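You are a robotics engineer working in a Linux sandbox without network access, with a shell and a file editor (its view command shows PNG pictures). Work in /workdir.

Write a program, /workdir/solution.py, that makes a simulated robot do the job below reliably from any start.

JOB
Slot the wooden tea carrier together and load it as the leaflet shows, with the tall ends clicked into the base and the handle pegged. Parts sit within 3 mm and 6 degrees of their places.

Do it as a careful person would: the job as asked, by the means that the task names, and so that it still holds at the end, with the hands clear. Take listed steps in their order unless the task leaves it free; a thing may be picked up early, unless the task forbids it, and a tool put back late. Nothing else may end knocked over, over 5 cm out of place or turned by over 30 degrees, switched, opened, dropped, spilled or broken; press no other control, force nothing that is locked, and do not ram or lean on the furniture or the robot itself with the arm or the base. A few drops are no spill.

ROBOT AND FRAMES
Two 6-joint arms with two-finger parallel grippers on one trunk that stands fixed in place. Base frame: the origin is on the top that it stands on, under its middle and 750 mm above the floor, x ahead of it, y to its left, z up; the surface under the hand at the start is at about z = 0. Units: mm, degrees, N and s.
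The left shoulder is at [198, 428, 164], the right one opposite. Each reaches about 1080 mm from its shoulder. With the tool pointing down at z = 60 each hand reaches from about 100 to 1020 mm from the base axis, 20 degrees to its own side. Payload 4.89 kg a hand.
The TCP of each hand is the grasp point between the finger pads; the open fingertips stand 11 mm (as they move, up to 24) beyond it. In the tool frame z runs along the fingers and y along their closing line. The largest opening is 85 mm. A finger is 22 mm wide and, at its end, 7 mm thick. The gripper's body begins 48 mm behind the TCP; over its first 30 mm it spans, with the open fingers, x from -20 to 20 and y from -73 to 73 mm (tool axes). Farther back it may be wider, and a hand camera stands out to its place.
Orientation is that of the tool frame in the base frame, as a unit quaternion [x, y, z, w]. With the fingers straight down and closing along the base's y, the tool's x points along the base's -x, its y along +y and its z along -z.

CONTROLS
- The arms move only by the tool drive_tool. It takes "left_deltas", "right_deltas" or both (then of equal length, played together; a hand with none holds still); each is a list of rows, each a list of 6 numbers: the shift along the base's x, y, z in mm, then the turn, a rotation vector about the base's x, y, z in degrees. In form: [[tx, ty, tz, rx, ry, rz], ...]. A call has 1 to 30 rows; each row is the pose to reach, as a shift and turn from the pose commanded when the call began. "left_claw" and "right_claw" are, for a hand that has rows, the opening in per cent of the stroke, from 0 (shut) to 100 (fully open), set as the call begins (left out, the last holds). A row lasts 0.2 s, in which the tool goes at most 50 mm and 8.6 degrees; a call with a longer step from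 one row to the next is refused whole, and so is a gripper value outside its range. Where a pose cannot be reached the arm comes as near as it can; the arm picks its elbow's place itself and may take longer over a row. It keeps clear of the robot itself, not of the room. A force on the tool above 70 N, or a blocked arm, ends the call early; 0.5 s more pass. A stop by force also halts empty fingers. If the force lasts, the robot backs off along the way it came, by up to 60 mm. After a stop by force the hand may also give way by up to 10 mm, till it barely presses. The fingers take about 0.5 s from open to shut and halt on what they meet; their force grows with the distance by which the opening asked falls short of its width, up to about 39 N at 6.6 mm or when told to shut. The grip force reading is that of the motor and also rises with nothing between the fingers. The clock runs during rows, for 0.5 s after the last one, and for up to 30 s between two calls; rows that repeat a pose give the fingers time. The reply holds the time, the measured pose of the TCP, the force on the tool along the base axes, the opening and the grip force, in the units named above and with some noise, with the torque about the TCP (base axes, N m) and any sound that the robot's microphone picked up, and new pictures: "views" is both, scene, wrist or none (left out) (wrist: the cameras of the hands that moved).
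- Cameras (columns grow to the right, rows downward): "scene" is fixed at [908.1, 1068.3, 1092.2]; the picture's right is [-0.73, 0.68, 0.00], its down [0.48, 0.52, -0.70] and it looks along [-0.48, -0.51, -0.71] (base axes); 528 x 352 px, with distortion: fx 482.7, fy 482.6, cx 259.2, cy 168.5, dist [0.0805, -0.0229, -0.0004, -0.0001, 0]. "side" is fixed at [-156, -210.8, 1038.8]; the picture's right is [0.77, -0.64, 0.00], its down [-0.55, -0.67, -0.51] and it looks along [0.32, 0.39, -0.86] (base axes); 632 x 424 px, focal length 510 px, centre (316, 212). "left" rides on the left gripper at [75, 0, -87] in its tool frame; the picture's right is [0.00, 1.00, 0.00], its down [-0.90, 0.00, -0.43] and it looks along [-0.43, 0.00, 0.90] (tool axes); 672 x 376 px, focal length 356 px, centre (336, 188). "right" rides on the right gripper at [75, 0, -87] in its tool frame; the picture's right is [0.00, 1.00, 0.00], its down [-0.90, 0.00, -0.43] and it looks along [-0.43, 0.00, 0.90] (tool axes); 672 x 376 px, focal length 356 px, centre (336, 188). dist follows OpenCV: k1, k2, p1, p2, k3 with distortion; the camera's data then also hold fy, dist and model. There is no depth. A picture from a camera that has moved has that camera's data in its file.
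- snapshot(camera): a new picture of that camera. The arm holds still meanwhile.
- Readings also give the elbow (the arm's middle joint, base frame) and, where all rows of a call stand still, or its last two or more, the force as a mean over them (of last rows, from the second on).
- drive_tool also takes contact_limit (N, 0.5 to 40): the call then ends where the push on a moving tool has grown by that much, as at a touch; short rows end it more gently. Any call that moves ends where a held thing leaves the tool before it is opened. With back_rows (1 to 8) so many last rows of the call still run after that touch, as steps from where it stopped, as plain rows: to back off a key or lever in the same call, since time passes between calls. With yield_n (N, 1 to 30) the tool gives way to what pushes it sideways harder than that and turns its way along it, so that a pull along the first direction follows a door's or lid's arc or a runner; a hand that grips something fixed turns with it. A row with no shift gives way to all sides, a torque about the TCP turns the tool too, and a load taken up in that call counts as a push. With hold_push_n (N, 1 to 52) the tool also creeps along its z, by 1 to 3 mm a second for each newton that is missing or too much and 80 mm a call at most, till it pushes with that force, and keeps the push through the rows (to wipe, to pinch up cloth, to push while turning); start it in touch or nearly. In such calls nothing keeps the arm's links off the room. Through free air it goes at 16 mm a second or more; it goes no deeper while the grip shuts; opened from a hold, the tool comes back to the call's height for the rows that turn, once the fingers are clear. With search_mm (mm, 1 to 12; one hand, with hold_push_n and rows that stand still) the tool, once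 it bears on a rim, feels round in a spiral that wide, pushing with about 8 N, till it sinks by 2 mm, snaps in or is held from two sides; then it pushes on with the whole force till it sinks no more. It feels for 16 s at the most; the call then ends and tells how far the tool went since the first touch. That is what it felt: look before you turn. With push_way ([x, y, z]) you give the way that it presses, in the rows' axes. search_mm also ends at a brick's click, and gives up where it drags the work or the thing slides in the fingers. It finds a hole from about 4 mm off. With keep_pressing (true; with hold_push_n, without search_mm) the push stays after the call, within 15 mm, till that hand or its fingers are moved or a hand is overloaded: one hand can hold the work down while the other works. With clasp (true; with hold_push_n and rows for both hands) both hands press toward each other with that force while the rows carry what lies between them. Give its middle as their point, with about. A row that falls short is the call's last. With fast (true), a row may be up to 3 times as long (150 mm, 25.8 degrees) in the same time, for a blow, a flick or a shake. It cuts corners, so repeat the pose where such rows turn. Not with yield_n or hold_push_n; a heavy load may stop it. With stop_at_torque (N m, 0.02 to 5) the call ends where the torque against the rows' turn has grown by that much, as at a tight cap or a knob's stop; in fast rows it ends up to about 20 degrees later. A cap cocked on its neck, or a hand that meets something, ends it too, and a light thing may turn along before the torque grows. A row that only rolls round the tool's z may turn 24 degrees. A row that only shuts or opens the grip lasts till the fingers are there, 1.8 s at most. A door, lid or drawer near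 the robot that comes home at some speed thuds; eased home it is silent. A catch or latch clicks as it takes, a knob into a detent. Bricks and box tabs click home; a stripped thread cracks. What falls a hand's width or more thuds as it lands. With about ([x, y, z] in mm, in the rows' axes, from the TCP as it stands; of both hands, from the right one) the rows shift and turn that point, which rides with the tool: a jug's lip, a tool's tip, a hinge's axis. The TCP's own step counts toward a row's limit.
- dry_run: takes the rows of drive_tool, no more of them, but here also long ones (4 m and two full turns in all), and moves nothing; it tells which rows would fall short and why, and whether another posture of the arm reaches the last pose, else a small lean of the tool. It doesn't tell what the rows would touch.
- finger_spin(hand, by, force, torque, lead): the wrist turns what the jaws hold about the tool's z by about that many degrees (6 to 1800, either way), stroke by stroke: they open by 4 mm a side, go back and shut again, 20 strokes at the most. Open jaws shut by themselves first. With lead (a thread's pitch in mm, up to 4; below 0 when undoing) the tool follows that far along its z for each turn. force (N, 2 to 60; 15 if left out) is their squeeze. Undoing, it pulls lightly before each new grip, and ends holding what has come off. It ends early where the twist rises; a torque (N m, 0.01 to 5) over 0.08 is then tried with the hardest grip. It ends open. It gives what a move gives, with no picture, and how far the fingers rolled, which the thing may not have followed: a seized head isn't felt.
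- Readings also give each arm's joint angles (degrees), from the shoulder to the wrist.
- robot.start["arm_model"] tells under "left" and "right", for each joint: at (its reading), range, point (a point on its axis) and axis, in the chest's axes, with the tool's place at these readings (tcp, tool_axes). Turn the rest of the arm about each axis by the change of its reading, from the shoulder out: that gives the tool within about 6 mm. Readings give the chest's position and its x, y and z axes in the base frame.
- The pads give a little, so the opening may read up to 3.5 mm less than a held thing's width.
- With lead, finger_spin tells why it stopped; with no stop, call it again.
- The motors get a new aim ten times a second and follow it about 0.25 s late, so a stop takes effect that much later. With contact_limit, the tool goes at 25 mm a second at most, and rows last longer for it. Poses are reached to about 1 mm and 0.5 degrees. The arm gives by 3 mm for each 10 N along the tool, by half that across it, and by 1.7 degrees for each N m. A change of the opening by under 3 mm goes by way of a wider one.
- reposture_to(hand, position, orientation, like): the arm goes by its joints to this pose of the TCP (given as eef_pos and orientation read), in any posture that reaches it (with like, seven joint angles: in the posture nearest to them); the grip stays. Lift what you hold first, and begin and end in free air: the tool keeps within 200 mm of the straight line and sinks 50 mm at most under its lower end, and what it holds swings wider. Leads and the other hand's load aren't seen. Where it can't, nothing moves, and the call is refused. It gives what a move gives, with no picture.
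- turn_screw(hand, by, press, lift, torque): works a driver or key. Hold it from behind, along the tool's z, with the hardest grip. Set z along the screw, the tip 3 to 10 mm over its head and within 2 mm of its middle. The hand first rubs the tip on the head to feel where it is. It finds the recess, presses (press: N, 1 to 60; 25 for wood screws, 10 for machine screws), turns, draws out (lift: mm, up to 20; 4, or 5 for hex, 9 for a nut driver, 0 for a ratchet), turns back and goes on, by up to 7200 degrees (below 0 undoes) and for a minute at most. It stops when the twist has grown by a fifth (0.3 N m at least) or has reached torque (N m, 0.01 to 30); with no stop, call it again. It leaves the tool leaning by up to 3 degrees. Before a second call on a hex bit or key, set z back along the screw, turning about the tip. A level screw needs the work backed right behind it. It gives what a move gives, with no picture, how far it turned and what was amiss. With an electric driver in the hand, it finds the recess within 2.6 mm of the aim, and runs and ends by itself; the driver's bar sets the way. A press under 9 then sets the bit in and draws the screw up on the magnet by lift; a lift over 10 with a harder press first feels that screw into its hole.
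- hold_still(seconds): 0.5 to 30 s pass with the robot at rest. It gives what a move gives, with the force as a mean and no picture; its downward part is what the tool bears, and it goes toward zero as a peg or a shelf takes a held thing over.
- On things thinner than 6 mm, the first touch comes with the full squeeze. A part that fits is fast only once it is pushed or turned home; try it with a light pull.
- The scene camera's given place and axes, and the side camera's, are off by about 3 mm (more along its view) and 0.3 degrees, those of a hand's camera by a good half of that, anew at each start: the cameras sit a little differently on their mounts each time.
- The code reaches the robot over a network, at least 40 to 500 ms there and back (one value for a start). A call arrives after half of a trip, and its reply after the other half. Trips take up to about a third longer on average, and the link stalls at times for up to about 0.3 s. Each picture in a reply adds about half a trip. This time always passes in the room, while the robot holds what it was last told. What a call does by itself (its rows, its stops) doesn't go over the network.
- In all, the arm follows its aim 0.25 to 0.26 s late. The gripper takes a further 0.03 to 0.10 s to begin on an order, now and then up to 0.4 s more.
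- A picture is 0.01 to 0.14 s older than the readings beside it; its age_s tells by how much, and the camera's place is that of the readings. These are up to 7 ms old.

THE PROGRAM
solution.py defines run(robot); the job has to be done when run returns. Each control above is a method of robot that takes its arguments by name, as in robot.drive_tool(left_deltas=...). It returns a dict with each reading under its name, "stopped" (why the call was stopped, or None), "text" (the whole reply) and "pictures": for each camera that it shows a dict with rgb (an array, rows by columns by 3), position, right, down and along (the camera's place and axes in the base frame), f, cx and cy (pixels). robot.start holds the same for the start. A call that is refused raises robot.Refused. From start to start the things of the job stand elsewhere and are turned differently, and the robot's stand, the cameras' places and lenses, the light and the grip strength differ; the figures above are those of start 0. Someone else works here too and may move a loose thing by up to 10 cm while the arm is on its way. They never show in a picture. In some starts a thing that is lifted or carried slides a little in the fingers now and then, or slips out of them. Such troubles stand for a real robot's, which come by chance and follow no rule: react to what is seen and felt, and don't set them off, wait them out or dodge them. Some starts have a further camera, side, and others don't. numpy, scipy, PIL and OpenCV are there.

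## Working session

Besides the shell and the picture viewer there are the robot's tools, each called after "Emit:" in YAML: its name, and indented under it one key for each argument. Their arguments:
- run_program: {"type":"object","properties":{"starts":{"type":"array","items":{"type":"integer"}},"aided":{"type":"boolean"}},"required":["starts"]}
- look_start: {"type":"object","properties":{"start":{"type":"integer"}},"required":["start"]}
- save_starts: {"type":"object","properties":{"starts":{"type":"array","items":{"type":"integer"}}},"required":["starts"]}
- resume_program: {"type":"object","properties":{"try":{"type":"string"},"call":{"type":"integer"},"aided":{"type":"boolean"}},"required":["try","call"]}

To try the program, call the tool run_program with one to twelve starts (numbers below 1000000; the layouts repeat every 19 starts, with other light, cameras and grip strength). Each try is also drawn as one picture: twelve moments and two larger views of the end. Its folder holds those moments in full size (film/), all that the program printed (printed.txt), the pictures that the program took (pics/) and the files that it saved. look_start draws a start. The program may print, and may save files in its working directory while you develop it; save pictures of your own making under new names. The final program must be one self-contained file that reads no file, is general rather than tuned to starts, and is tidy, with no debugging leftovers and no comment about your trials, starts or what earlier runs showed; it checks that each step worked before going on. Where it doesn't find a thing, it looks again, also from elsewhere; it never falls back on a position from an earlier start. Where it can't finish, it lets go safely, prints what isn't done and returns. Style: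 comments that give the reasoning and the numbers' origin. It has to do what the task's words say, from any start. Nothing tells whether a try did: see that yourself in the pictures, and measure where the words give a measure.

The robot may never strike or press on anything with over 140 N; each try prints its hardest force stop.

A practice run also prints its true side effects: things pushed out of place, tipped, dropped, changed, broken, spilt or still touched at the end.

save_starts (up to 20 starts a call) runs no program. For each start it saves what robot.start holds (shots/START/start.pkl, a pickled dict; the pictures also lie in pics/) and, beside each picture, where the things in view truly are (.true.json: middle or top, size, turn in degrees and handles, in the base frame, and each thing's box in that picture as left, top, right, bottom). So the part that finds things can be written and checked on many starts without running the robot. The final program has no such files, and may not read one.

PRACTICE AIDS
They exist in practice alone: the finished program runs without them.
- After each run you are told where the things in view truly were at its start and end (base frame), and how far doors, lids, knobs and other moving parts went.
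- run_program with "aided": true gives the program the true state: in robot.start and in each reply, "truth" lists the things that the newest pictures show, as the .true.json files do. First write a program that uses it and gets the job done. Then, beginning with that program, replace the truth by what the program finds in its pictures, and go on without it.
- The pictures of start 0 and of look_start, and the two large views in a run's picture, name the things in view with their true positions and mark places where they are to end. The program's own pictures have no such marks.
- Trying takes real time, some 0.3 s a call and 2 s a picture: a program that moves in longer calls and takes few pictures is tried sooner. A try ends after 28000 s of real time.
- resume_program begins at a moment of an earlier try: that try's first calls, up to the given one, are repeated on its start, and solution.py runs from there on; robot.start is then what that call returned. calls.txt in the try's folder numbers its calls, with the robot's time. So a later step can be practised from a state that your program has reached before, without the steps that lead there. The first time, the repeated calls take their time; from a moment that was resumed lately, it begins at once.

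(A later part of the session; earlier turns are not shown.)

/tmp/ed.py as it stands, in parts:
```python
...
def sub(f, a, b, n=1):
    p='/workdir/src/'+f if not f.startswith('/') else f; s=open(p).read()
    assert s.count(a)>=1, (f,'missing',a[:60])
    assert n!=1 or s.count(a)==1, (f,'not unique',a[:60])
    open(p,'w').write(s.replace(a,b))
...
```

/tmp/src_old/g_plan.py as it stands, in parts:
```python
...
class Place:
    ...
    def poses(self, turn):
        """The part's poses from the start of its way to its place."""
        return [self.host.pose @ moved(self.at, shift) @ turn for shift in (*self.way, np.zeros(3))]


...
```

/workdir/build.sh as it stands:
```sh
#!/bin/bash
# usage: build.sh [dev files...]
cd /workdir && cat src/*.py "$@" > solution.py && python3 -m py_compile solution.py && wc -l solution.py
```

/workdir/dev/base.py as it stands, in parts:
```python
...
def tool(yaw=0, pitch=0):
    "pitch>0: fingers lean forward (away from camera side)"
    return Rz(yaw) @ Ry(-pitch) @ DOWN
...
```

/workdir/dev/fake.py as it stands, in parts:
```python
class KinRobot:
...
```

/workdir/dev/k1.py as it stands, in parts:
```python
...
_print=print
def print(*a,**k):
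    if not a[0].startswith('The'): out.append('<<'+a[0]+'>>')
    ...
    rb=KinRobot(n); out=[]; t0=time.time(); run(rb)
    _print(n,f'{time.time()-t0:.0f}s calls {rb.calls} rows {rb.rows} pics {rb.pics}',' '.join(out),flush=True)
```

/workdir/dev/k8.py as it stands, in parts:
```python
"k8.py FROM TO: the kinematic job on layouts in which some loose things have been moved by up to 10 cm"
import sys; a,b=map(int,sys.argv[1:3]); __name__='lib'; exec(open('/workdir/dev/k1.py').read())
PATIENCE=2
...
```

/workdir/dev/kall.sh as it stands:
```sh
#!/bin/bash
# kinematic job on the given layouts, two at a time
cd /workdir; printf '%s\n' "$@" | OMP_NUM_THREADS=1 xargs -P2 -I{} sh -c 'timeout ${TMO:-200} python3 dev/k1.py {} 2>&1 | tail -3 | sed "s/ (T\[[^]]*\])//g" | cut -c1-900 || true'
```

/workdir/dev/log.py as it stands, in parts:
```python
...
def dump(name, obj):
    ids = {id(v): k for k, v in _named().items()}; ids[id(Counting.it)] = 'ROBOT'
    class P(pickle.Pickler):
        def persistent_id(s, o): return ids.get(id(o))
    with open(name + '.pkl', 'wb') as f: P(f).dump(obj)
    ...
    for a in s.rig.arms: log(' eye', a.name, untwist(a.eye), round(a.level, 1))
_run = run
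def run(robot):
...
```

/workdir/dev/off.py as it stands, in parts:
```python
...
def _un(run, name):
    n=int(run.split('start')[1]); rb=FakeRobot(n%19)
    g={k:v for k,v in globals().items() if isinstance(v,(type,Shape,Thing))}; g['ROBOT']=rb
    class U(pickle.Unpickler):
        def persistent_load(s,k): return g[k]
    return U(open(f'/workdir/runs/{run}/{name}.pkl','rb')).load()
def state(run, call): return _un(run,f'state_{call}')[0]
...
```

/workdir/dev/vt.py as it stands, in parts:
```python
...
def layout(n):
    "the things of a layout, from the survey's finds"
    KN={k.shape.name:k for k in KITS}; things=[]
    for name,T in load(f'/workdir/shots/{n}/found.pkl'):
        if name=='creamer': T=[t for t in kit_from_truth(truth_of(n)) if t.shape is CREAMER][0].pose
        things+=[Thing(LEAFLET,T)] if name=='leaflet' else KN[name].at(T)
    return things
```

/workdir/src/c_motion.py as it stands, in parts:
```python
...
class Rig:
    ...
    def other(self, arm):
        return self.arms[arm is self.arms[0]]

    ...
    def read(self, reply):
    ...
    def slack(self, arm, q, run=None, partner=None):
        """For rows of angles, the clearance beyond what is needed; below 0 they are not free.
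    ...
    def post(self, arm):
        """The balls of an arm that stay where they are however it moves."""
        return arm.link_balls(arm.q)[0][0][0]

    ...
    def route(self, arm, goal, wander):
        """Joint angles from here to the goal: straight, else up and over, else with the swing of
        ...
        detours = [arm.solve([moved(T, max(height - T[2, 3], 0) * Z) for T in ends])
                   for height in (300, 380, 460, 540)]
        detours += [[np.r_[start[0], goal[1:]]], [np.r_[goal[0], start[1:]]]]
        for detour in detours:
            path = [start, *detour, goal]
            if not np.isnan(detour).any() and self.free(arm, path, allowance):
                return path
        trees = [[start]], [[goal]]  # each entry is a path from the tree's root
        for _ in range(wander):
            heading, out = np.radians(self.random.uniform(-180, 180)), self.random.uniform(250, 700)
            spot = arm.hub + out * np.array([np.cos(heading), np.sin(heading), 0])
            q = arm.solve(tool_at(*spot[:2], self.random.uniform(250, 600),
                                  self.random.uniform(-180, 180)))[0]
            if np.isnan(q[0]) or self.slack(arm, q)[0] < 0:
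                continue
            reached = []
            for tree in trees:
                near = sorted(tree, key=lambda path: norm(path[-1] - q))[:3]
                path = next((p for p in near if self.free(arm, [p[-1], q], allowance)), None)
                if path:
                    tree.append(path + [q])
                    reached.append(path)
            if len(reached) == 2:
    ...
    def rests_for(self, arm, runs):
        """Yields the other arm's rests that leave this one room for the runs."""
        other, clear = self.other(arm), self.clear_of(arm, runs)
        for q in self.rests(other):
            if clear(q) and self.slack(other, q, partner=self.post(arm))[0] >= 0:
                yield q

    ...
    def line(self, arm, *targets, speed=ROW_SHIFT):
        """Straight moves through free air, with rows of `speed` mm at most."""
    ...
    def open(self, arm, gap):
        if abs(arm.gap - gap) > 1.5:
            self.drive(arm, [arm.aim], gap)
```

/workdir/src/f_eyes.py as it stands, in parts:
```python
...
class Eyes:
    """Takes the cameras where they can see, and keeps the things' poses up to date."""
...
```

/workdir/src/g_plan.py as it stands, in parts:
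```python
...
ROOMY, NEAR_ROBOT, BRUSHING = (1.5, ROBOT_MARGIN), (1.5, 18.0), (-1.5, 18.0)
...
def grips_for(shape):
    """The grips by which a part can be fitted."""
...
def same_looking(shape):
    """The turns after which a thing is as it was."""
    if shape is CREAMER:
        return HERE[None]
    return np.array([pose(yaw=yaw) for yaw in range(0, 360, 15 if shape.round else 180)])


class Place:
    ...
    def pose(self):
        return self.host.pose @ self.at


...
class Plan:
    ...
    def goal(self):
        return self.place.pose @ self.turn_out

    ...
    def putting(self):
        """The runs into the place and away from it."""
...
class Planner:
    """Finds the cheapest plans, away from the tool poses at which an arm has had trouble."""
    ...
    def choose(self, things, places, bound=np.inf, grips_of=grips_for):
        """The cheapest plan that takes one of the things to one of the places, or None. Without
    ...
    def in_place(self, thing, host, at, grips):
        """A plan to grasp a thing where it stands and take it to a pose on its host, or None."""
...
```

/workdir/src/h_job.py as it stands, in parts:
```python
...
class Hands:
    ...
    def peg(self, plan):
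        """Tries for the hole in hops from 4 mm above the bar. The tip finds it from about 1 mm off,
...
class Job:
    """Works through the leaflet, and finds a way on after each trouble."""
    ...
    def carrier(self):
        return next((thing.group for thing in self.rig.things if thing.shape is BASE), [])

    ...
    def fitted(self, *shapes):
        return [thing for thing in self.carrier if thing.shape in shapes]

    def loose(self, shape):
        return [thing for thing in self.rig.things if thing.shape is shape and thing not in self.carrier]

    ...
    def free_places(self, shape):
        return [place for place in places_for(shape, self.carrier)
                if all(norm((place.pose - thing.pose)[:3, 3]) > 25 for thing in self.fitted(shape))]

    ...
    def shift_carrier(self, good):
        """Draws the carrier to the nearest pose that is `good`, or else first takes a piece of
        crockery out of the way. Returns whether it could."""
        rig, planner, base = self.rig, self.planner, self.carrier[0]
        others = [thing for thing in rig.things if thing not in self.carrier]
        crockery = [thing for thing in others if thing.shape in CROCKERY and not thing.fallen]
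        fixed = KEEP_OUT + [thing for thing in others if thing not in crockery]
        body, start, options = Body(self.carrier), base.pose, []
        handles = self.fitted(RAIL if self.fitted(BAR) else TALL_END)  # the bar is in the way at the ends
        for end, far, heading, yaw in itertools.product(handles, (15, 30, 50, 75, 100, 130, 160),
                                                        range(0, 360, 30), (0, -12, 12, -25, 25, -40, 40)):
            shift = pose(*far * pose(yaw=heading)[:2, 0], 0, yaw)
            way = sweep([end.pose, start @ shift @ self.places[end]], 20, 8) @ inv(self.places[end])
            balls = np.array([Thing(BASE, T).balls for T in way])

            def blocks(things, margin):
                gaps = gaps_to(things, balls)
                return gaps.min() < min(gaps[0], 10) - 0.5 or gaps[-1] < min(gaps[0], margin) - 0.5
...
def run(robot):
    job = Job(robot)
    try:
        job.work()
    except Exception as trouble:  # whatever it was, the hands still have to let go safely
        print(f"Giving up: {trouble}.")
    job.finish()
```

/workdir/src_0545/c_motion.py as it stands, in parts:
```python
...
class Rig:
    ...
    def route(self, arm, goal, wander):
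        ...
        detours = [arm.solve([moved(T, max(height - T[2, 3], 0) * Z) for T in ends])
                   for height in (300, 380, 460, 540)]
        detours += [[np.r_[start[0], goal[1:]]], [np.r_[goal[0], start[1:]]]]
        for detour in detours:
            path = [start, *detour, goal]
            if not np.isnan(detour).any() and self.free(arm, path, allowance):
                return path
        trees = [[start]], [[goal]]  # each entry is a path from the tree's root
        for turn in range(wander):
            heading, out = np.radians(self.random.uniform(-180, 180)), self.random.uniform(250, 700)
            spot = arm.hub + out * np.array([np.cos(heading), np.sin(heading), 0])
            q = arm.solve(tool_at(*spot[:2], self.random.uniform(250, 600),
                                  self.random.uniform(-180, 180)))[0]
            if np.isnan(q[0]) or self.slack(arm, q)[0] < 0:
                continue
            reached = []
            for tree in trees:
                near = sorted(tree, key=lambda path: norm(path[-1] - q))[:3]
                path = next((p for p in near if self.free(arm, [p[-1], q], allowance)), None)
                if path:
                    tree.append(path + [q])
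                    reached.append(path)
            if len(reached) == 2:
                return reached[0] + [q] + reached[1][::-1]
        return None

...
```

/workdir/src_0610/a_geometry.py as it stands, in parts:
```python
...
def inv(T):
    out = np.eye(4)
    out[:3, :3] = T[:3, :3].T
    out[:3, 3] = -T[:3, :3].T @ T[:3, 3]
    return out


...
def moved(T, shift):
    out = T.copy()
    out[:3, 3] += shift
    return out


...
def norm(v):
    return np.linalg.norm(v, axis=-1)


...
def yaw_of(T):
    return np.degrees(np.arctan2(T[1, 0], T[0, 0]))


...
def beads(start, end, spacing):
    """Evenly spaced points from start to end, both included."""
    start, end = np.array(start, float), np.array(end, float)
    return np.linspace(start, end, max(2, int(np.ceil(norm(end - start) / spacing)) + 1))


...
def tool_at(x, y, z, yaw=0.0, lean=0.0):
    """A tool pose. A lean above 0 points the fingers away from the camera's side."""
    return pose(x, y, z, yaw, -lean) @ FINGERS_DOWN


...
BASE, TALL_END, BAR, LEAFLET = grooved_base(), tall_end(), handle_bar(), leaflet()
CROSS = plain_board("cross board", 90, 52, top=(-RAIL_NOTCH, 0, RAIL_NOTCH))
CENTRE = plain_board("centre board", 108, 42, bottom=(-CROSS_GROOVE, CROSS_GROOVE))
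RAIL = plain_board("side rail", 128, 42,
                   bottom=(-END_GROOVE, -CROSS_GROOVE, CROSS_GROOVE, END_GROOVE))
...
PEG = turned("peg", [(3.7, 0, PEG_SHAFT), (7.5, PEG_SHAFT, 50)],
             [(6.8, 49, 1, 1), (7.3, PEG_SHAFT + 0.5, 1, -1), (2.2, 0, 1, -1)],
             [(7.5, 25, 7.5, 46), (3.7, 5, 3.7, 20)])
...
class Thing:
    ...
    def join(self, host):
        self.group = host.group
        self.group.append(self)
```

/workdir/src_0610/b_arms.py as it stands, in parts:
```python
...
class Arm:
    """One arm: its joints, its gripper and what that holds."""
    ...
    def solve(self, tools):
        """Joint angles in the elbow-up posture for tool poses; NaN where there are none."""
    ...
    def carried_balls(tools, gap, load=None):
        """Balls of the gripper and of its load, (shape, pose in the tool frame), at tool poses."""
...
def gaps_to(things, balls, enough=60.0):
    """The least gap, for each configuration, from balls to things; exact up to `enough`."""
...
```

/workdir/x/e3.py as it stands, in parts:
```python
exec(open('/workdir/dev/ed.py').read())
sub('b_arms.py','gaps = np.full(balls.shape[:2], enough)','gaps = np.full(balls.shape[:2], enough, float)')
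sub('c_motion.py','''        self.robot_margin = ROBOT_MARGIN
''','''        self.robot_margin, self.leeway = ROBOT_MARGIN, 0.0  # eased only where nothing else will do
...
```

```bash
cd /workdir; cat dev/fake.py | sed -n 1,60p; for r in 037_start108 039_start127; do echo $r; grep -E "found (base|peg)|^GRASP (peg|tall|handle)|drawn|Trouble" runs/$r/log.txt | sed 's/  */ /g' | cut -c1-190; done; cat runs/036_start89/printed.txt | grep -v "in its place"; dev/kall.sh 13
```

```text
class KinRobot:
    "kinematic stand-in: rows are reached exactly; pictures are blank"
    class Refused(Exception): pass
    def __init__(s,n):
        s.start=load(f'/workdir/shots/{n}/start.pkl'); s.rig=Rig(s); s.state=dict(s.start); s.n=s.calls=0; s.rows=0; s.pics=0
    def drive_tool(s,**k):
        s.calls+=1
        for a in s.rig.arms:
            rows=k.get(a.name+'_deltas')
            if rows:
                R=np.array([[0]*6]+rows); d=np.array([delta(twist(p),twist(q)) for p,q in zip(R,R[1:])])
                assert len(rows)<=30 and norm(d[:,:3]).max()<=50 and norm(d[:,3:]).max()<=8.6,(len(rows),norm(d[:,:3]).max(),norm(d[:,3:]).max())
                s.rows+=len(rows)
                T=twist(np.array(rows[-1])); T[:3,:3]=T[:3,:3]@a.aim[:3,:3]; T[:3,3]+=a.aim[:3,3]; a.aim=T
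                q=a.solve(T)[0]; assert not np.isnan(q[0]),T
                s.state[a.name+'_eef_pos']=T[:3,3].tolist(); s.state[a.name+'_orientation']=Rotation.from_matrix(T[:3,:3]).as_quat(); s.state[a.name+'_joint angles']=np.insert(q,2,0)
                if a.name+'_claw' in k: s.state[a.name+'_finger_gap']=k[a.name+'_claw']*.85 or s.width
        return dict(s.state,stopped=None,text='')
    def snapshot(s,camera):
        s.pics+=1
        a=[a for a in s.rig.arms if a.name==camera][0]; C=a.aim@a.lens
        return dict(pictures={camera:dict(s.start['pictures'][camera],right=C[:3,0],down=C[:3,1],along=C[:3,2],position=C[:3,3])})
037_start108
 found base [265. 52. 0. 10.5 0. 0. ]
 found peg [39.8 66.2 0. 0. -0. -0. ]
 found peg [ -3.1 280.9 0. -0. -0. -0. ]
GRASP tall end [327.5 224. 5. 175.6 0. 0. ] right grip [ -0. 0. 118. 180. 0. 180.] to base [114. 0. 8. 90. 0. 0.] drop 0
GRASP tall end [376.9 73.3 8.1 100.5 0.1 -0.1] right grip [ -0. 0. 118. 180. 0. 180.] to base [154.8 1.3 8. 78. 0. 0. ] drop 0
>> The carrier is drawn to where the arms have room.
GRASP tall end [416.7 81.1 8. 88.9 0. -0.1] right grip [ -0. 0. 118. 180. 0. 180.] to base [101. 7.5 8. 90. 0. 0. ] drop 0
>> The carrier is drawn to where the arms have room.
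GRASP tall end [336.9 341.9 5. 175.7 0. -0. ] right grip [ -0. 0. 118. 180. 0. 180.] to base [-114. 0. 8. 90. 0. 0.] drop 0
GRASP handle bar [261. 501.6 24. 161.2 -0. -0. ] left grip [-137. 0. 21.9 180. 0. 180. ] to base [ 0. 0. 115. 0. 0. 0.] drop 1
GRASP peg [ -3.1 280.9 0. -0. -0. -0. ] right grip [ 3. 0. 51. 180. 0. 180.] to handle bar [-130. 0. -10. 0. 0. 0.] drop 0
>> Trouble: the peg is not where it was.
GRASP peg [ -2.5 281.2 -0. 0. -0. 0. ] right grip [ 3. 0. 51. 180. 0. 180.] to handle bar [-130. 0. -10. 0. 0. 0.] drop 0
GRASP peg [39.8 66.2 0. 0. -0. -0. ] right grip [-11.5 0. 53.2 180. 30. 180. ] to handle bar [130. 0. -10. 0. 0. 0.] drop 0
>> Trouble: the cup is not where it was.
039_start127
 found base [264.2 52.1 0. 10.7 0. 0. ]
 found peg [39.9 69.6 -0. -0. -0. 0. ]
 found peg [ -3.6 281.1 -0. -0. 0. 0. ]
GRASP tall end [328.3 224.3 5. 175.7 0. -0. ] right grip [ 0. -0. 118. -0. 0. 180.] to base [114. 0. 8. 90. 0. 0.] drop 0
GRASP tall end [375.9 73.1 7.9 -79.4 0. -0.1] right grip [ -0. 0. 118. 180. 0. 180.] to base [ 154.8 1.3 8. -102. 0. 0. ] drop 0
>> The carrier is drawn to where the arms have room.
GRASP tall end [379.6 73.3 8. -80.9 0. 0. ] right grip [ -0. 0. 118. 180. 0. 180.] to base [ 126.5 2.3 8. -102. 0. 0. ] drop 0
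>> The carrier is drawn to where the arms have room.
GRASP tall end [335.9 342.5 5. 175.8 0. -0. ] right grip [ -0. 0. 118. 180. 0. 180.] to base [-114. 0. 8. 90. 0. 0.] drop 0
GRASP handle bar [267.2 500.3 24. 160.8 -0. 0. ] left grip [-137. -0. 21.9 -0. 0. 180. ] to base [ 0. 0. 115. 0. 0. 0.] drop 1
>> Trouble: no free way for the left hand to [-141. 101. 190.].
>> Trouble: no free way for the left hand to [-141. 101. 190.].
GRASP handle bar [263.8 483.8 24. 160.6 0. 0. ] left grip [-137. 0. 21.9 180. 0. 180. ] to base [ 0. 0. 115. 0. 0. 0.] drop 1
>> Trouble: no free way for the left hand to [-141. 101. 190.].
GRASP peg [ -3.6 281.1 -0. -0. 0. 0. ] right grip [ 3. 0. 51. 180. 0. 180.] to handle bar [-130. 0. -10. 0. 0. 0.] drop 0
GRASP peg [39.9 69.6 -0. -0. -0. 0. ] left grip [ -6.9 0. 53. 180. 15. 180. ] to handle bar [130. 0. -10. 0. 0. 0.] drop 11
GRASP handle bar [275.6 79.9 116. -2.1 0.1 0.1] right grip [ -0. 0. 21.9 180. 0. 180. ] to base [ 0. 0. 115. 0. 0. 0.] drop 0
The carrier is drawn to where the arms have room.
Trouble: the cross board slipped out of the right hand.
The cross board has dropped into its place.
The carrier is drawn to where the arms have room.
The carrier is assembled and loaded.
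13 60s calls 298 rows 2229 pics 109 tal:l tal:l>[-20. -27. -12.] tal:l cro:l cro:l cen:r sid:r sid:r han:l peg:r peg:r45 cup:l15 cup:l15 cup:l cup:l15 sug:l15 cre:l15 lid:l
```

```bash
cd /workdir; grep -n "def layout" -A28 dev/vt.py | head -50; cat > dev/k9.py <<'E'
"k9.py: layout 13 with the carrier forced to a pose; saves the state at the first want of a plan"
import sys; __name__='lib'; exec(open('/workdir/dev/k1.py').read())
n=13; at=pose(*map(float,sys.argv[1:3]),0,float(sys.argv[3]))
def survey(s):
    s.rig.things=layout(n)
    for t in s.rig.things:
        if t.shape is BASE: t.pose=at
    for a in s.rig.arms: s.rig.line(a,moved(a.tool,(420-a.tool[2,3])*Z))
Eyes.survey=survey; Job.roomy=lambda *a: True
_sc=Job.shift_carrier
def sc(s,good):
    ids={id(v):k for k,v in globals().items() if isinstance(v,(type,Shape,Thing))}; ids[id(s.rig.robot)]='ROBOT'
    class P(pickle.Pickler):
        def persistent_id(s,o): return ids.get(id(o))
    os.makedirs(f'/workdir/runs/k9_start{n}',exist_ok=True); P(open(f'/workdir/runs/k9_start{n}/state_0.pkl','wb')).dump((s,None))
    t0=time.time(); r=_sc(s,good); out.append(f'[shift {r} {time.time()-t0:.0f}s]'); return r
Job.shift_carrier=sc
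import os
rb=KinRobot(n); out=[]; t0=time.time(); run(rb); _print(f'{time.time()-t0:.0f}s',re.sub(r' \(T\[[^]]*\]\)','',' '.join(out)) if (re:=__import__('re')) else '')
E
OMP_NUM_THREADS=1 timeout 400 python3 dev/k9.py 234 90 -1 2>&1 | tail -5 | cut -c1-1200
```

```text
49:def layout(n):
50-    "the things of a layout, from the survey's finds"
51-    KN={k.shape.name:k for k in KITS}; things=[]
52-    for name,T in load(f'/workdir/shots/{n}/found.pkl'):
53-        if name=='creamer': T=[t for t in kit_from_truth(truth_of(n)) if t.shape is CREAMER][0].pose
54-        things+=[Thing(LEAFLET,T)] if name=='leaflet' else KN[name].at(T)
55-    return things
53s tal:l tal:l cro:l cro:l cen:r sid:r sid:r han:l peg:r peg:r45 cup:l15 cup:l15 cup:l cup:l15 sug:l15 cre:l15 lid:l
```

```bash
cd /workdir; cat > dev/k10.py <<'E'
"k10.py: layout 13 just before the second peg, saved"
import sys,os; __name__='lib'; exec(open('/workdir/dev/k1.py').read())
n=13; at=pose(234,90,0,-1)
def survey(s):
    s.rig.things=layout(n)
    for t in s.rig.things:
        if t.shape is BASE: t.pose=at
    for a in s.rig.arms: s.rig.line(a,moved(a.tool,(420-a.tool[2,3])*Z))
Eyes.survey=survey; Job.roomy=lambda *a: True
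_tn=Job.take_next
def tn(s):
    ids={id(v):k for k,v in globals().items() if isinstance(v,(type,Shape,Thing))}; ids[id(s.rig.robot)]='ROBOT'
    class P(pickle.Pickler):
        def persistent_id(s,o): return ids.get(id(o))
    os.makedirs(f'/workdir/runs/k9_start{n}',exist_ok=True); P(open(f'/workdir/runs/k9_start{n}/state_{len(s.carrier)}.pkl','wb')).dump((s,None))
    if len(s.carrier)==10: sys.exit()
    _tn(s)
Job.take_next=tn
rb=KinRobot(n); out=[]; run(rb)
E
OMP_NUM_THREADS=1 python3 dev/k10.py; cat > x/t1.py <<'E'
exec(open('/workdir/dev/off.py').read())
job=state('k9_start13',10); pl=job.planner; peg,=job.loose(PEG); print(peg.pose[:3,3],[t.pose[:3,3] for t in job.fitted(PEG)])
for x,y in ((40,67),(42,66),(40,64),(43,63),(38,64),(43,69)):
    peg.pose=pose(x,y); r=[]
    for pl.margins in (ROOMY,NEAR_ROBOT,BRUSHING):
        t0=time.time(); p=pl.choose([peg],job.free_places(PEG)); q=pl.choose([peg],None,np.inf,rough_grips)
        r.append((p and (p.arm.name,p.grip.cost),q and (q.arm.name,round(q.grip.cost)),round(time.time()-t0,1)))
    print(x,y,r)
E
python3 x/t1.py
```

```text
[38.11 68.83 -0.  ] [array([104.02,  92.27, 105.  ])]
40 67 [(('right', 40), ('right', 128), 5.4), (('right', 40), ('right', 128), 3.5), (('left', 0), ('right', 112), 2.5)]
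42 66 [(None, ('right', 128), 3.1), (None, ('right', 128), 3.2), (('left', 0), ('right', 112), 2.6)]
40 64 [(None, None, 3.1), (None, None, 3.2), (('right', 40), ('right', 128), 3.9)]
43 63 [(None, None, 3.1), (None, None, 3.1), (('right', 40), ('right', 128), 3.9)]
38 64 [(None, None, 3.3), (None, None, 3.4), (None, None, 3.7)]
43 69 [(('left', 0), ('right', 112), 2.6), (('left', 0), ('right', 112), 2.6), (('left', 0), ('right', 102), 2.2)]
```

```bash
cd /workdir; cat > x/t2.py <<'E'
exec(open('/workdir/dev/off.py').read())
job=state('k9_start13',10); pl=job.planner; peg,=job.loose(PEG); peg.pose=pose(40,64); base=job.carrier[0]; start=base.pose
def good():
    t0=time.time(); p=pl.choose([peg],job.free_places(PEG)); d=inv(start)@base.pose
    print(d[:2,3].round(),round(yaw_of(d)),bool(p),round(time.time()-t0,1),end=' | '); return p
_ip=Planner.in_place
def ip(s,*a):
    p=_ip(s,*a); print('in_place',bool(p))
    if p: sys.exit()
    return p
Planner.in_place=ip
print(job.shift_carrier(good))
E
timeout 500 python3 x/t2.py
```

```text
[15. -0.] 0 True 1.0 | in_place False
[-13.   8.] 0 False 0.8 | [-15.   0.] 0 False 0.8 | [-13.  -8.] 0 False 0.8 | [ -7. -13.] 0 False 0.9 | [  0. -15.] 0 False 0.9 | [  8. -13.] 0 True 1.0 | in_place False
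[13. -8.] 0 True 1.2 | in_place False
[15.  0.] 0 True 1.0 | in_place False
[-13.   8.] 0 False 0.8 | [-15.   0.] 0 False 0.8 | [-13.  -8.] 0 False 0.8 | [ -7. -13.] 0 False 0.8 | [  0. -15.] 0 False 0.8 | [  8. -13.] 0 True 1.0 | in_place False
[13. -8.] 0 True 1.1 | in_place False
[30. -0.] 0 True 1.2 | in_place False
[-30.   0.] 0 False 0.7 | [-26. -15.] 0 False 0.8 | [-15. -26.] 0 True 0.9 | in_place False
[ -0. -30.] 0 True 1.1 | in_place False
[ 15. -26.] 0 True 1.1 | in_place False
[ 26. -15.] 0 True 1.1 | in_place False
[30. -0.] 0 True 1.2 | in_place False
[-30.   0.] 0 False 0.7 | [-26. -15.] 0 False 0.8 | [-15. -26.] 0 True 0.9 | in_place False
[ -0. -30.] 0 True 1.1 | in_place False
[ 15. -26.] 0 True 1.1 | in_place False
[ 26. -15.] 0 True 1.1 | in_place False
[50. -0.] 0 True 1.0 | in_place False
[  0. -50.] 0 True 0.8 | in_place False
[ 25. -43.] 0 True 0.9 | in_place False
[ 43. -25.] 0 True 1.0 | in_place False
[50.  0.] 0 True 0.9 | in_place False
[  0. -50.] 0 True 0.8 | in_place False
[ 25. -43.] 0 True 0.9 | in_place False
[ 43. -25.] 0 True 1.0 | in_place False
[15.  0.] -12 True 0.9 | in_place False
[-13.   7.] -12 True 0.8 | in_place False
[-15.   0.] -12 False 0.8 | [-13.  -7.] -12 False 0.8 | [ -7. -13.] -12 False 0.8 | [  0. -15.] -12 False 0.8 | [  7. -13.] -12 True 0.8 | in_place False
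[13. -8.] -12 True 0.8 | in_place False
[15. -0.] -12 True 0.9 | in_place False
[-13.   7.] -12 True 0.8 | in_place False
[-15.  -0.] -12 False 0.8 | [-13.  -8.] -12 False 0.8 | [ -7. -13.] -12 False 0.8 | [  0. -15.] -12 False 0.8 | [  8. -13.] -12 True 0.8 | in_place False
[13. -8.] -12 True 0.8 | in_place False
[-26. -15.] 12 False 0.8 | [-15. -26.] -12 False 0.8 | [-15. -26.] 12 False 0.8 | [  0. -30.] -12 False 0.9 | [ -0. -30.] 12 True 0.9 | in_place False
[ 15. -26.] -12 True 1.0 | in_place False
[ 15. -26.] 12 True 0.8 | in_place False
[ 26. -15.] -12 True 0.9 | in_place False
[-26. -15.] 12 False 0.7 | [-15. -26.] -12 False 0.7 | [-15. -26.] 12 False 0.8 | [  0. -30.] -12 False 0.9 | [ -0. -30.] 12 True 0.9 | in_place False
[ 15. -26.] -12 True 1.0 | in_place False
[ 15. -26.] 12 True 0.8 | in_place False
[ 26. -15.] -12 True 0.9 | in_place False
[75.  0.] 0 True 1.0 | in_place False
[ 38. -65.] 0 True 0.9 | in_place False
[ 65. -38.] 0 True 0.9 | in_place False
[75.  0.] 0 True 1.0 | in_place False
[ 38. -65.] 0 True 1.0 | in_place False
[ 65. -38.] 0 True 1.0 | in_place False
[  0. -50.] 12 True 0.9 | in_place False
[ 25. -43.] -12 True 1.2 | in_place False
[ 25. -43.] 12 True 1.0 | in_place False
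[ 43. -25.] -12 True 1.1 | in_place False
False
```

```bash
cd /workdir; cat > x/t3.py <<'E'
exec(open('/workdir/dev/off.py').read())
job=state('k9_start13',10); pl=job.planner; base=job.carrier[0]; rig=job.rig
for t in job.fitted(RAIL,CROSS,CENTRE,TALL_END,BAR):
    best=[]
    for g in grips_for(t.shape):
        for turn in same_looking(t.shape):
            tool=t.pose@turn@g.tool
            best.append((round(gaps_to([o for o in job.carrier if o is not t],Arm.carried_balls(tool[None],g.come)[0])[0],1),g.cost))
    p=pl.in_place(t,base,pose(30)@job.places[t],grips_for(t.shape))
    print(t.name,sorted(best)[-3:],p and (p.arm.name,p.grip.cost))
E
timeout 500 python3 x/t3.py; grep -n "RAIL if" src_*/h_job.py | cut -c1-60; grep -l "^GRASP side rail.* to base \[.*\] drop" runs/03*/log.txt | wc -l; grep -h -B3 "drawn to where" runs/03*/log.txt | grep -c . ; grep -h "^GRASP\|drawn to where" runs/0[23]*/log.txt | grep -B1 drawn | grep GRASP | awk '{print $2}' | sort | uniq -c
```

```text
tall end [(np.float64(-9.1), 14.0), (np.float64(-9.1), 14.0), (np.float64(-9.1), 14.0)] None
tall end [(np.float64(-9.1), 14.0), (np.float64(-9.1), 14.0), (np.float64(-9.1), 14.0)] None
cross board [(np.float64(11.6), 15.25), (np.float64(11.6), 15.25), (np.float64(11.6), 15.25)] ('right', 15.25)
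cross board [(np.float64(11.6), 15.25), (np.float64(11.6), 15.25), (np.float64(11.6), 15.25)] ('right', 23.25)
centre board [(np.float64(-21.0), 3.0), (np.float64(-21.0), 3.0), (np.float64(-21.0), 3.0)] None
side rail [(np.float64(-3.4), 19.0), (np.float64(-3.4), 19.0), (np.float64(-3.4), 19.0)] None
side rail [(np.float64(-3.4), 19.0), (np.float64(-3.4), 19.0), (np.float64(-3.4), 19.0)] None
handle bar [(np.float64(60.0), 16), (np.float64(60.0), 16), (np.float64(60.0), 16)] ('right', 0)
src_0100/h_job.py:496:        handles = self.fitted(RAIL if 
src_0500/h_job.py:497:        handles = self.fitted(RAIL if 
src_0545/h_job.py:503:        handles = self.fitted(RAIL if 
src_0610/h_job.py:508:        handles = self.fitted(RAIL if 
src_2230/h_job.py:496:        handles = self.fitted(RAIL if 
62
84
     19 tall
```

```bash
cd /workdir; python3 - <<'E'
exec(open('/workdir/dev/ed.py').read())
sub('h_job.py','''        handles = self.fitted(RAIL if self.fitted(BAR) else TALL_END)  # the bar is in the way at the ends
''','''        handles = self.fitted(CROSS if self.fitted(BAR) else TALL_END)  # the bar is in the way at the ends
''')
E
grep -n -E "== step|no free way|GRASP handle" runs/039_start127/log.txt | grep -B2 -A1 "no free way" | cut -c1-120; grep -c "no free way" runs/03[5-9]*/log.txt | grep -v ":0"; timeout 300 python3 x/t2.py
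```

```text
380:GRASP handle bar [267.2 500.3  24.  160.8  -0.    0. ] left grip [-137.    -0.    21.9   -0.     0.   180. ] to base
397:== step at #283 real 683s cpu 51s
398:>> Trouble: no free way for the left hand to [-141.  101.  190.].
399:== step at #283 real 710s cpu 74s
400:>> Trouble: no free way for the left hand to [-141.  101.  190.].
401:== step at #283 real 734s cpu 96s
--
421:GRASP handle bar [263.8 483.8  24.  160.6   0.    0. ] left grip [-137.     0.    21.9  180.     0.   180. ] to base
439:== step at #312 real 815s cpu 98s
440:>> Trouble: no free way for the left hand to [-141.  101.  190.].
441:== step at #312 real 849s cpu 120s
runs/039_start127/log.txt:3
[15.  0.] 0 True 1.0 | in_place True
```

```bash
cd /workdir; cat > x/t4.py <<'E'
exec(open('/workdir/dev/off.py').read())
for a in sys.argv[1:]: exec(open(a).read())
for call in (283,312):
    job=state('039_start127',call); rig=job.rig; plan=job.plan; arm=plan.arm; other=rig.other(arm)
    runs=plan.putting(); goal=arm.solve(runs[0].poses[0])[0]
    print(call,'from',arm.q.round(),'goal',goal.round(),'slack',rig.slack(arm,goal,partner=rig.post(other)),'rests',[q[0] for q in rig.rests_for(arm,runs)],'other',other.q.round())
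    other.q=next(rig.rests_for(arm,runs))
    q=beads(arm.q,goal,6.0); print(rig.slack(arm,q).round())
    ok=[]
    for seed in range(6):
        rig.random=np.random.default_rng(seed); t0=time.time(); p=rig.route(arm,goal,120); ok.append((p and len(p),round(time.time()-t0,1)))
    print(ok)
E
timeout 500 python3 x/t4.py
```

```text
283 from [-29. -22. 130. 109.  90. -48.] goal [101. -16. 127. 111.  90. -82.] slack [11.43] rests [np.int64(48), np.int64(64), np.int64(32), np.int64(80), np.int64(16), np.int64(96), np.int64(0), np.int64(112), np.int64(-16), np.int64(128), np.int64(-32), np.int64(144), np.int64(-48), np.int64(160), np.int64(-64), np.int64(-80), np.int64(-96), np.int64(-112), np.int64(-128), np.int64(-144), np.int64(-160)] other [ 48. -21.  56.  36.  90.   0.]
[ 35.  35.  35.  35.  35.  35.  35.  35.  35.  35.  35.  35.  35.  12.   4.   5.   7.  12. -13. -24. -43. -36.  -1.  11.]
[(None, 1.5), (None, 1.7), (3, 0.4), (None, 1.5), (None, 1.5), (None, 1.7)]
312 from [-27. -23. 131. 108.  90. 134.] goal [102. -15. 127. 111.  90.  99.] slack [11.05] rests [np.int64(48), np.int64(32), np.int64(64), np.int64(16), np.int64(80), np.int64(0), np.int64(96), np.int64(-16), np.int64(112), np.int64(-32), np.int64(128), np.int64(-48), np.int64(144), np.int64(-64), np.int64(160), np.int64(-80), np.int64(-96), np.int64(-112), np.int64(-128), np.int64(-144), np.int64(-160)] other [ 48. -21.  56.  36.  90.  -0.]
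[ 30.  35.  35.  35.  35.  35.  35.  35.  35.  35.  35.  35.  27.   8.   5.   5.   9. -15. -53. -31. -42. -35.  -0.  11.]
[(None, 1.8), (5, 1.2), (6, 0.5), (7, 1.3), (None, 1.5), (None, 1.5)]
```

```bash
cd /workdir; python3 - <<'E'
exec(open('/workdir/dev/ed.py').read())
sub('c_motion.py','''        for _ in range(wander):
            heading, out = np.radians(self.random.uniform(-180, 180)), self.random.uniform(250, 700)
            spot = arm.hub + out * np.array([np.cos(heading), np.sin(heading), 0])
            q = arm.solve(tool_at(*spot[:2], self.random.uniform(250, 600),
                                  self.random.uniform(-180, 180)))[0]
            if np.isnan(q[0]) or self.slack(arm, q)[0] < 0:
''','''        for turn in range(wander):
            if turn % 2:  # near an end, for the narrow ways out of it
                end = ends[self.random.integers(2)]
                tool = pose(*end[:3, 3] + self.random.normal(0, 70, 3), self.random.normal(0, 30))
                tool[:3, :3] = tool[:3, :3] @ end[:3, :3]
            else:
                heading, yaw, out, height = self.random.uniform((-180, -180, 250, 250), (180, 180, 700, 600))
                tool = tool_at(*arm.hub[:2] + out * pose(yaw=heading)[:2, 0], height, yaw)
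            q = arm.solve(tool)[0]
            if np.isnan(q[0]) or self.slack(arm, q)[0] < 0:
''')
E
sed -i 's/range(6)/range(12)/; /print(call/d; /q=beads/d' x/t4.py; timeout 500 python3 x/t4.py
```

```text
[(5, 0.3), (4, 0.5), (None, 2.1), (5, 0.5), (5, 0.8), (4, 0.7), (6, 0.8), (5, 0.6), (4, 0.3), (4, 0.2), (3, 0.1), (5, 0.4)]
[(4, 0.4), (4, 0.4), (8, 1.2), (5, 1.3), (6, 0.5), (4, 0.6), (6, 0.6), (7, 1.3), (3, 0.3), (4, 0.2), (5, 0.4), (5, 0.4)]
```

```bash
cd /workdir; python3 - <<'E'
exec(open('/workdir/dev/ed.py').read())
sub('c_motion.py','''            if turn % 2:  # near an end, for the narrow ways out of it
                end = ends[self.random.integers(2)]
                tool = pose(*end[:3, 3] + self.random.normal(0, 70, 3), self.random.normal(0, 30))
                tool[:3, :3] = tool[:3, :3] @ end[:3, :3]
''','''            if turn % 2:  # beside or above an end, for the narrow ways out of it
                end, (x, y, z, yaw) = ends[self.random.integers(2)], self.random.normal(0, (70, 70, 70, 30))
                tool = pose(*end[:3, 3] + (x, y, abs(z)), yaw) @ moved(end, -end[:3, 3])
''')
E
timeout 500 python3 x/t4.py; cat blob.sh; grep -E "== step|^GRASP" runs/039_start127/log.txt | grep -B1 -E "GRASP (peg|cup)" | cut -c1-60 | head -20
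cat > dev/force.py <<'E'

_tn = Job.take_next
FORCED = set()
def _take_next(s):
    k = len(s.carrier)
    if k in (10, 12) and k not in FORCED:
        FORCED.add(k); start = s.carrier[0].pose
        def good():
            d = inv(start) @ s.carrier[0].pose
            return norm(d[:2, 3]) > 40 if k == 10 else abs(yaw_of(d)) > 10
        ok = s.shift_carrier(good); print(f'forced shift {ok} {pp(start)} {pp(s.carrier[0].pose)}')
        if ok: return
    _tn(s)
Job.take_next = _take_next
E
```

```text
[(5, 0.3), (4, 0.6), (6, 0.5), (5, 0.5), (5, 0.7), (3, 0.5), (6, 0.8), (6, 0.6), (4, 0.3), (4, 0.2), (3, 0.1), (5, 0.5)]
[(4, 0.4), (4, 0.5), (6, 0.5), (7, 1.2), (6, 0.7), (5, 0.4), (5, 0.5), (7, 0.8), (3, 0.3), (4, 0.2), (4, 0.2), (4, 0.5)]
#!/bin/bash
# usage: blob.sh runs/NNN_startK CALL  -> dev/blob.py
python3 -c "
import base64,zlib,sys
print('\nBLOB=%r\nCALL=%s\n'%(base64.b64encode(zlib.compress(open('$1/state_$2.pkl','rb').read())).decode(),$2))" > /workdir/dev/blob.py
== step at #376 real 1104s cpu 151s
GRASP peg [ -3.6 281.1  -0.   -0.    0.    0. ] right grip [
--
== step at #409 real 1164s cpu 156s
GRASP peg [39.9 69.6 -0.  -0.  -0.   0. ] left grip [ -6.9  
--
== step at #441 real 1226s cpu 159s
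GRASP cup [ 256.2 -277.7    0.     0.     0.     0. ] right 
--
== step at #473 real 1328s cpu 166s
GRASP cup [ 53.3 -83.2   0.    0.   -0.   -0. ] right grip [
--
== step at #503 real 1416s cpu 171s
GRASP cup [  75.  -171.9    0.    -0.     0.     0. ] right 
--
== step at #537 real 1520s cpu 174s
GRASP cup [ -63.5 -264.6    0.    -0.    -0.    -0. ] right 
```

```bash
cd /workdir; ./blob.sh runs/039_start127 409; ./build.sh dev/log.py dev/force.py dev/blob.py; (OMP_NUM_THREADS=1 nohup python3 dev/k8.py 300 330 > x/k8_a.txt 2>&1 &) ; tail -c 700 dev/k8.py
```

```text
3294 solution.py
 in s.rig.arms: s.rig.line(a,moved(a.tool,(420-a.tool[2,3])*Z))
Eyes.survey=survey
_fin=Job.finish
def finish(s):
    if s.to_do():
        ids={id(v):k for k,v in globals().items() if isinstance(v,(type,Shape,Thing))}; ids[id(s.rig.robot)]='ROBOT'
        class P(pickle.Pickler):
            def persistent_id(s,o): return ids.get(id(o))
        os.makedirs(f'/workdir/runs/k8_start{n}',exist_ok=True); P(open(f'/workdir/runs/k8_start{n}/state_0.pkl','wb')).dump((s,None))
    _fin(s)
Job.finish=finish
import os
for n in range(a,b):
    rb=KinRobot(n%19); out=[]; t0=time.time(); run(rb)
    _print(n,n%19,f'{time.time()-t0:.0f}s',' '.join(o for o in out if '>' in o or 'noview' in o),flush=True)
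```

Emit:
resume_program:
  try: "039_start127"
  call: 409
  aided: true

```text
start 127: the program ran to its end; ended at 853 s after 0 calls; force stops 0; side effects: none; picture: runs/041_start127/film.png
truly, at the start (base frame, mm): grooved base middle [265.0, 52.0, 9.0], turned 11.0 degrees; cross board middle [334.0, 303.0, 31.0], turned -94.0 degrees; cross board middle [331.0, 263.0, 31.0], turned -94.0 degrees; centre board middle [339.0, -225.0, 26.0], turned -95.0 degrees; side rail middle [379.0, -228.0, 26.0], turned -95.0 degrees; side rail middle [419.0, -232.0, 26.0], turned -95.0 degrees; handle bar middle [269.0, 499.0, 31.0], turned -19.0 degrees; locking peg middle [-3.0, 281.0, 25.0], turned 106.0 degrees; flowered tea cup middle [57.0, -84.0, 34.0], turned 92.0 degrees; flowered tea cup middle [79.0, -172.0, 34.0], turned -165.0 degrees; flowered tea cup middle [-63.0, -265.0, 34.0], turned -92.0 degrees; flowered tea cup middle [256.0, -278.0, 34.0], turned 57.0 degrees; steel creamer middle [236.0, -395.0, 37.0], turned 95.0 degrees; blue sugar pot middle [135.0, -265.0, 29.0], turned -89.0 degrees; blue pot lid middle [-45.0, 178.0, 14.0], turned -77.0 degrees; tall end board middle [337.0, 343.0, 72.0], turned -94.0 degrees
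truly, at the end (base frame, mm): grooved base middle [278.0, 81.0, 9.0], turned -3.0 degrees; cross board middle [240.0, 82.0, 34.0], turned 177.0 degrees; cross board middle [316.0, 79.0, 34.0], turned -3.0 degrees; centre board middle [278.0, 81.0, 39.0], turned 177.0 degrees; side rail middle [275.0, 6.0, 39.0], turned -3.0 degrees; side rail middle [281.0, 155.0, 39.0], turned -3.0 degrees; handle bar middle [276.0, 81.0, 122.0], turned 178.0 degrees; locking peg middle [147.0, 85.0, 130.0], turned 178.0 degrees; locking peg middle [40.0, 67.0, 25.0], turned 89.0 degrees; flowered tea cup middle [57.0, -84.0, 34.0], turned 92.0 degrees; flowered tea cup middle [79.0, -172.0, 34.0], turned -165.0 degrees; flowered tea cup middle [-63.0, -265.0, 34.0], turned -92.0 degrees; flowered tea cup middle [256.0, -278.0, 34.0], turned 57.0 degrees; steel creamer middle [236.0, -395.0, 37.0], turned 95.0 degrees; blue sugar pot middle [135.0, -265.0, 29.0], turned -89.0 degrees; blue pot lid middle [-45.0, 178.0, 14.0], turned -77.0 degrees
#409 Giving up: Can't pickle <class '<run_path>.Job'>: import of module '<run_path>' failed.
#409 Not done: peg not in its place, cup not in its place, cup not in its place, cup not in its place, cup not in i
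```

```bash
cd /workdir; cat x/k8_a.txt | cut -c1-260; pgrep -af k8.py; diff -r src src_0610
```

```text
300 15 36s 
301 16 37s tal:l>[15. -0.  0.]
302 17 42s sug:r45>T
303 18 36s 
304 0 35s 
305 1 33s 
306 2 41s 
307 3 37s 
308 4 38s 
309 5 32s 
310 6 43s sug:r30>T
311 7 40s 
312 8 65s cup:l>T tal:l>[ 80. 139.   0.] cre:l15>T
313 9 57s 
314 10 35s 
315 11 34s tal:r>[ 86. -34. -40.]
316 12 34s 
317 13 57s tal:l>[-20. -27. -12.]
318 14 35s 
319 15 36s 
320 16 44s cup:r>T tal:r>[15. -0. -0.]
321 17 41s 
322 18 39s 
323 0 34s 
324 1 35s cre:r>T
325 2 35s 
326 3 36s 
327 4 28s 
328 5 30s 
329 6 30s 
diff -r src/c_motion.py src_0610/c_motion.py
199,206c199,203
<         for turn in range(wander):
<             if turn % 2:  # beside or above an end, for the narrow ways out of it
<                 end, (x, y, z, yaw) = ends[self.random.integers(2)], self.random.normal(0, (70, 70, 70, 30))
<                 tool = pose(*end[:3, 3] + (x, y, abs(z)), yaw) @ moved(end, -end[:3, 3])
<             else:
<                 heading, yaw, out, height = self.random.uniform((-180, -180, 250, 250), (180, 180, 700, 600))
<                 tool = tool_at(*arm.hub[:2] + out * pose(yaw=heading)[:2, 0], height, yaw)
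<             q = arm.solve(tool)[0]
---
>         for _ in range(wander):
>             heading, out = np.radians(self.random.uniform(-180, 180)), self.random.uniform(250, 700)
>             spot = arm.hub + out * np.array([np.cos(heading), np.sin(heading), 0])
>             q = arm.solve(tool_at(*spot[:2], self.random.uniform(250, 600),
>                                   self.random.uniform(-180, 180)))[0]
diff -r src/h_job.py src_0610/h_job.py
508c508
<         handles = self.fitted(CROSS if self.fitted(BAR) else TALL_END)  # the bar is in the way at the ends
---
>         handles = self.fitted(RAIL if self.fitted(BAR) else TALL_END)  # the bar is in the way at the ends
```

```bash
cd /workdir; sed -i 's/^_run = run$/_run = run; _Job = Job/' dev/log.py; sed -i "s/g\['ROBOT'\]=rb/g['ROBOT']=rb; g['_Job']=Job/" dev/off.py; ./build.sh dev/log.py dev/force.py dev/blob.py
```

```text
3294 solution.py
```

Emit:
resume_program:
  try: "039_start127"
  call: 409
  aided: true

```text
start 127: the program ran to its end; ended at 1838 s after 537 calls; force stops 0; side effects: none; picture: runs/042_start127/film.png
truly, at the start (base frame, mm): grooved base middle [265.0, 52.0, 9.0], turned 11.0 degrees; cross board middle [334.0, 303.0, 31.0], turned -94.0 degrees; cross board middle [331.0, 263.0, 31.0], turned -94.0 degrees; centre board middle [339.0, -225.0, 26.0], turned -95.0 degrees; side rail middle [379.0, -228.0, 26.0], turned -95.0 degrees; side rail middle [419.0, -232.0, 26.0], turned -95.0 degrees; handle bar middle [269.0, 499.0, 31.0], turned -19.0 degrees; locking peg middle [-3.0, 281.0, 25.0], turned 106.0 degrees; flowered tea cup middle [57.0, -84.0, 34.0], turned 92.0 degrees; flowered tea cup middle [79.0, -172.0, 34.0], turned -165.0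 degrees; flowered tea cup middle [-63.0, -265.0, 34.0], turned -92.0 degrees; flowered tea cup middle [256.0, -278.0, 34.0], turned 57.0 degrees; steel creamer middle [236.0, -395.0, 37.0], turned 95.0 degrees; blue sugar pot middle [135.0, -265.0, 29.0], turned -89.0 degrees; blue pot lid middle [-45.0, 178.0, 14.0], turned -77.0 degrees; tall end board middle [337.0, 343.0, 72.0], turned -94.0 degrees
truly, at the end (base frame, mm): grooved base middle [262.0, 80.0, 9.0], turned -14.0 degrees; cross board middle [225.0, 89.0, 34.0], turned 167.0 degrees; cross board middle [299.0, 71.0, 34.0], turned -14.0 degrees; centre board middle [263.0, 81.0, 39.0], turned 167.0 degrees; side rail middle [245.0, 8.0, 39.0], turned -13.0 degrees; side rail middle [280.0, 153.0, 39.0], turned -13.0 degrees; handle bar middle [262.0, 80.0, 122.0], turned 166.0 degrees; locking peg middle [136.0, 111.0, 130.0], turned 151.0 degrees; locking peg middle [388.0, 50.0, 130.0], turned -11.0 degrees; flowered tea cup middle [345.0, 98.0, 52.0], turned -13.0 degrees; flowered tea cup middle [327.0, 26.0, 52.0], turned -91.0 degrees; flowered tea cup middle [180.0, 62.0, 52.0], turned -156.0 degrees; flowered tea cup middle [198.0, 133.0, 52.0], turned 93.0 degrees; steel creamer middle [254.0, 45.0, 55.0], turned -16.0 degrees; blue sugar pot middle [273.0, 116.0, 47.0], turned -54.0 degrees; blue pot lid middle [271.0, 116.0, 83.0], turned -46.0 degrees
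#409 forced shift False [277.6  80.2   0.6  -2.6  -0.1   0. ] [277.6  80.2   0.6  -2.6  -0.1   0. ]
#490 The carrier is drawn to where the arms have room.
#490 forced shift True [277.6  80.4   0.5  -2.5   0.1  -0.1] [263.   81.1   0.  -14.    0.   -0. ]
#538 Trouble: the cup slipped out of the left hand.
#662 mend sugar pot 0.82
#688 mend sugar pot 0.63
#715 mend sugar pot 0.77
#821 mend lid 0.60
#846 mend lid 0.64
#869 mend lid 0.58
#903 mend handle bar 0.66
#922 mend cup 0.64
#946 The carrier is assembled and loaded.
```

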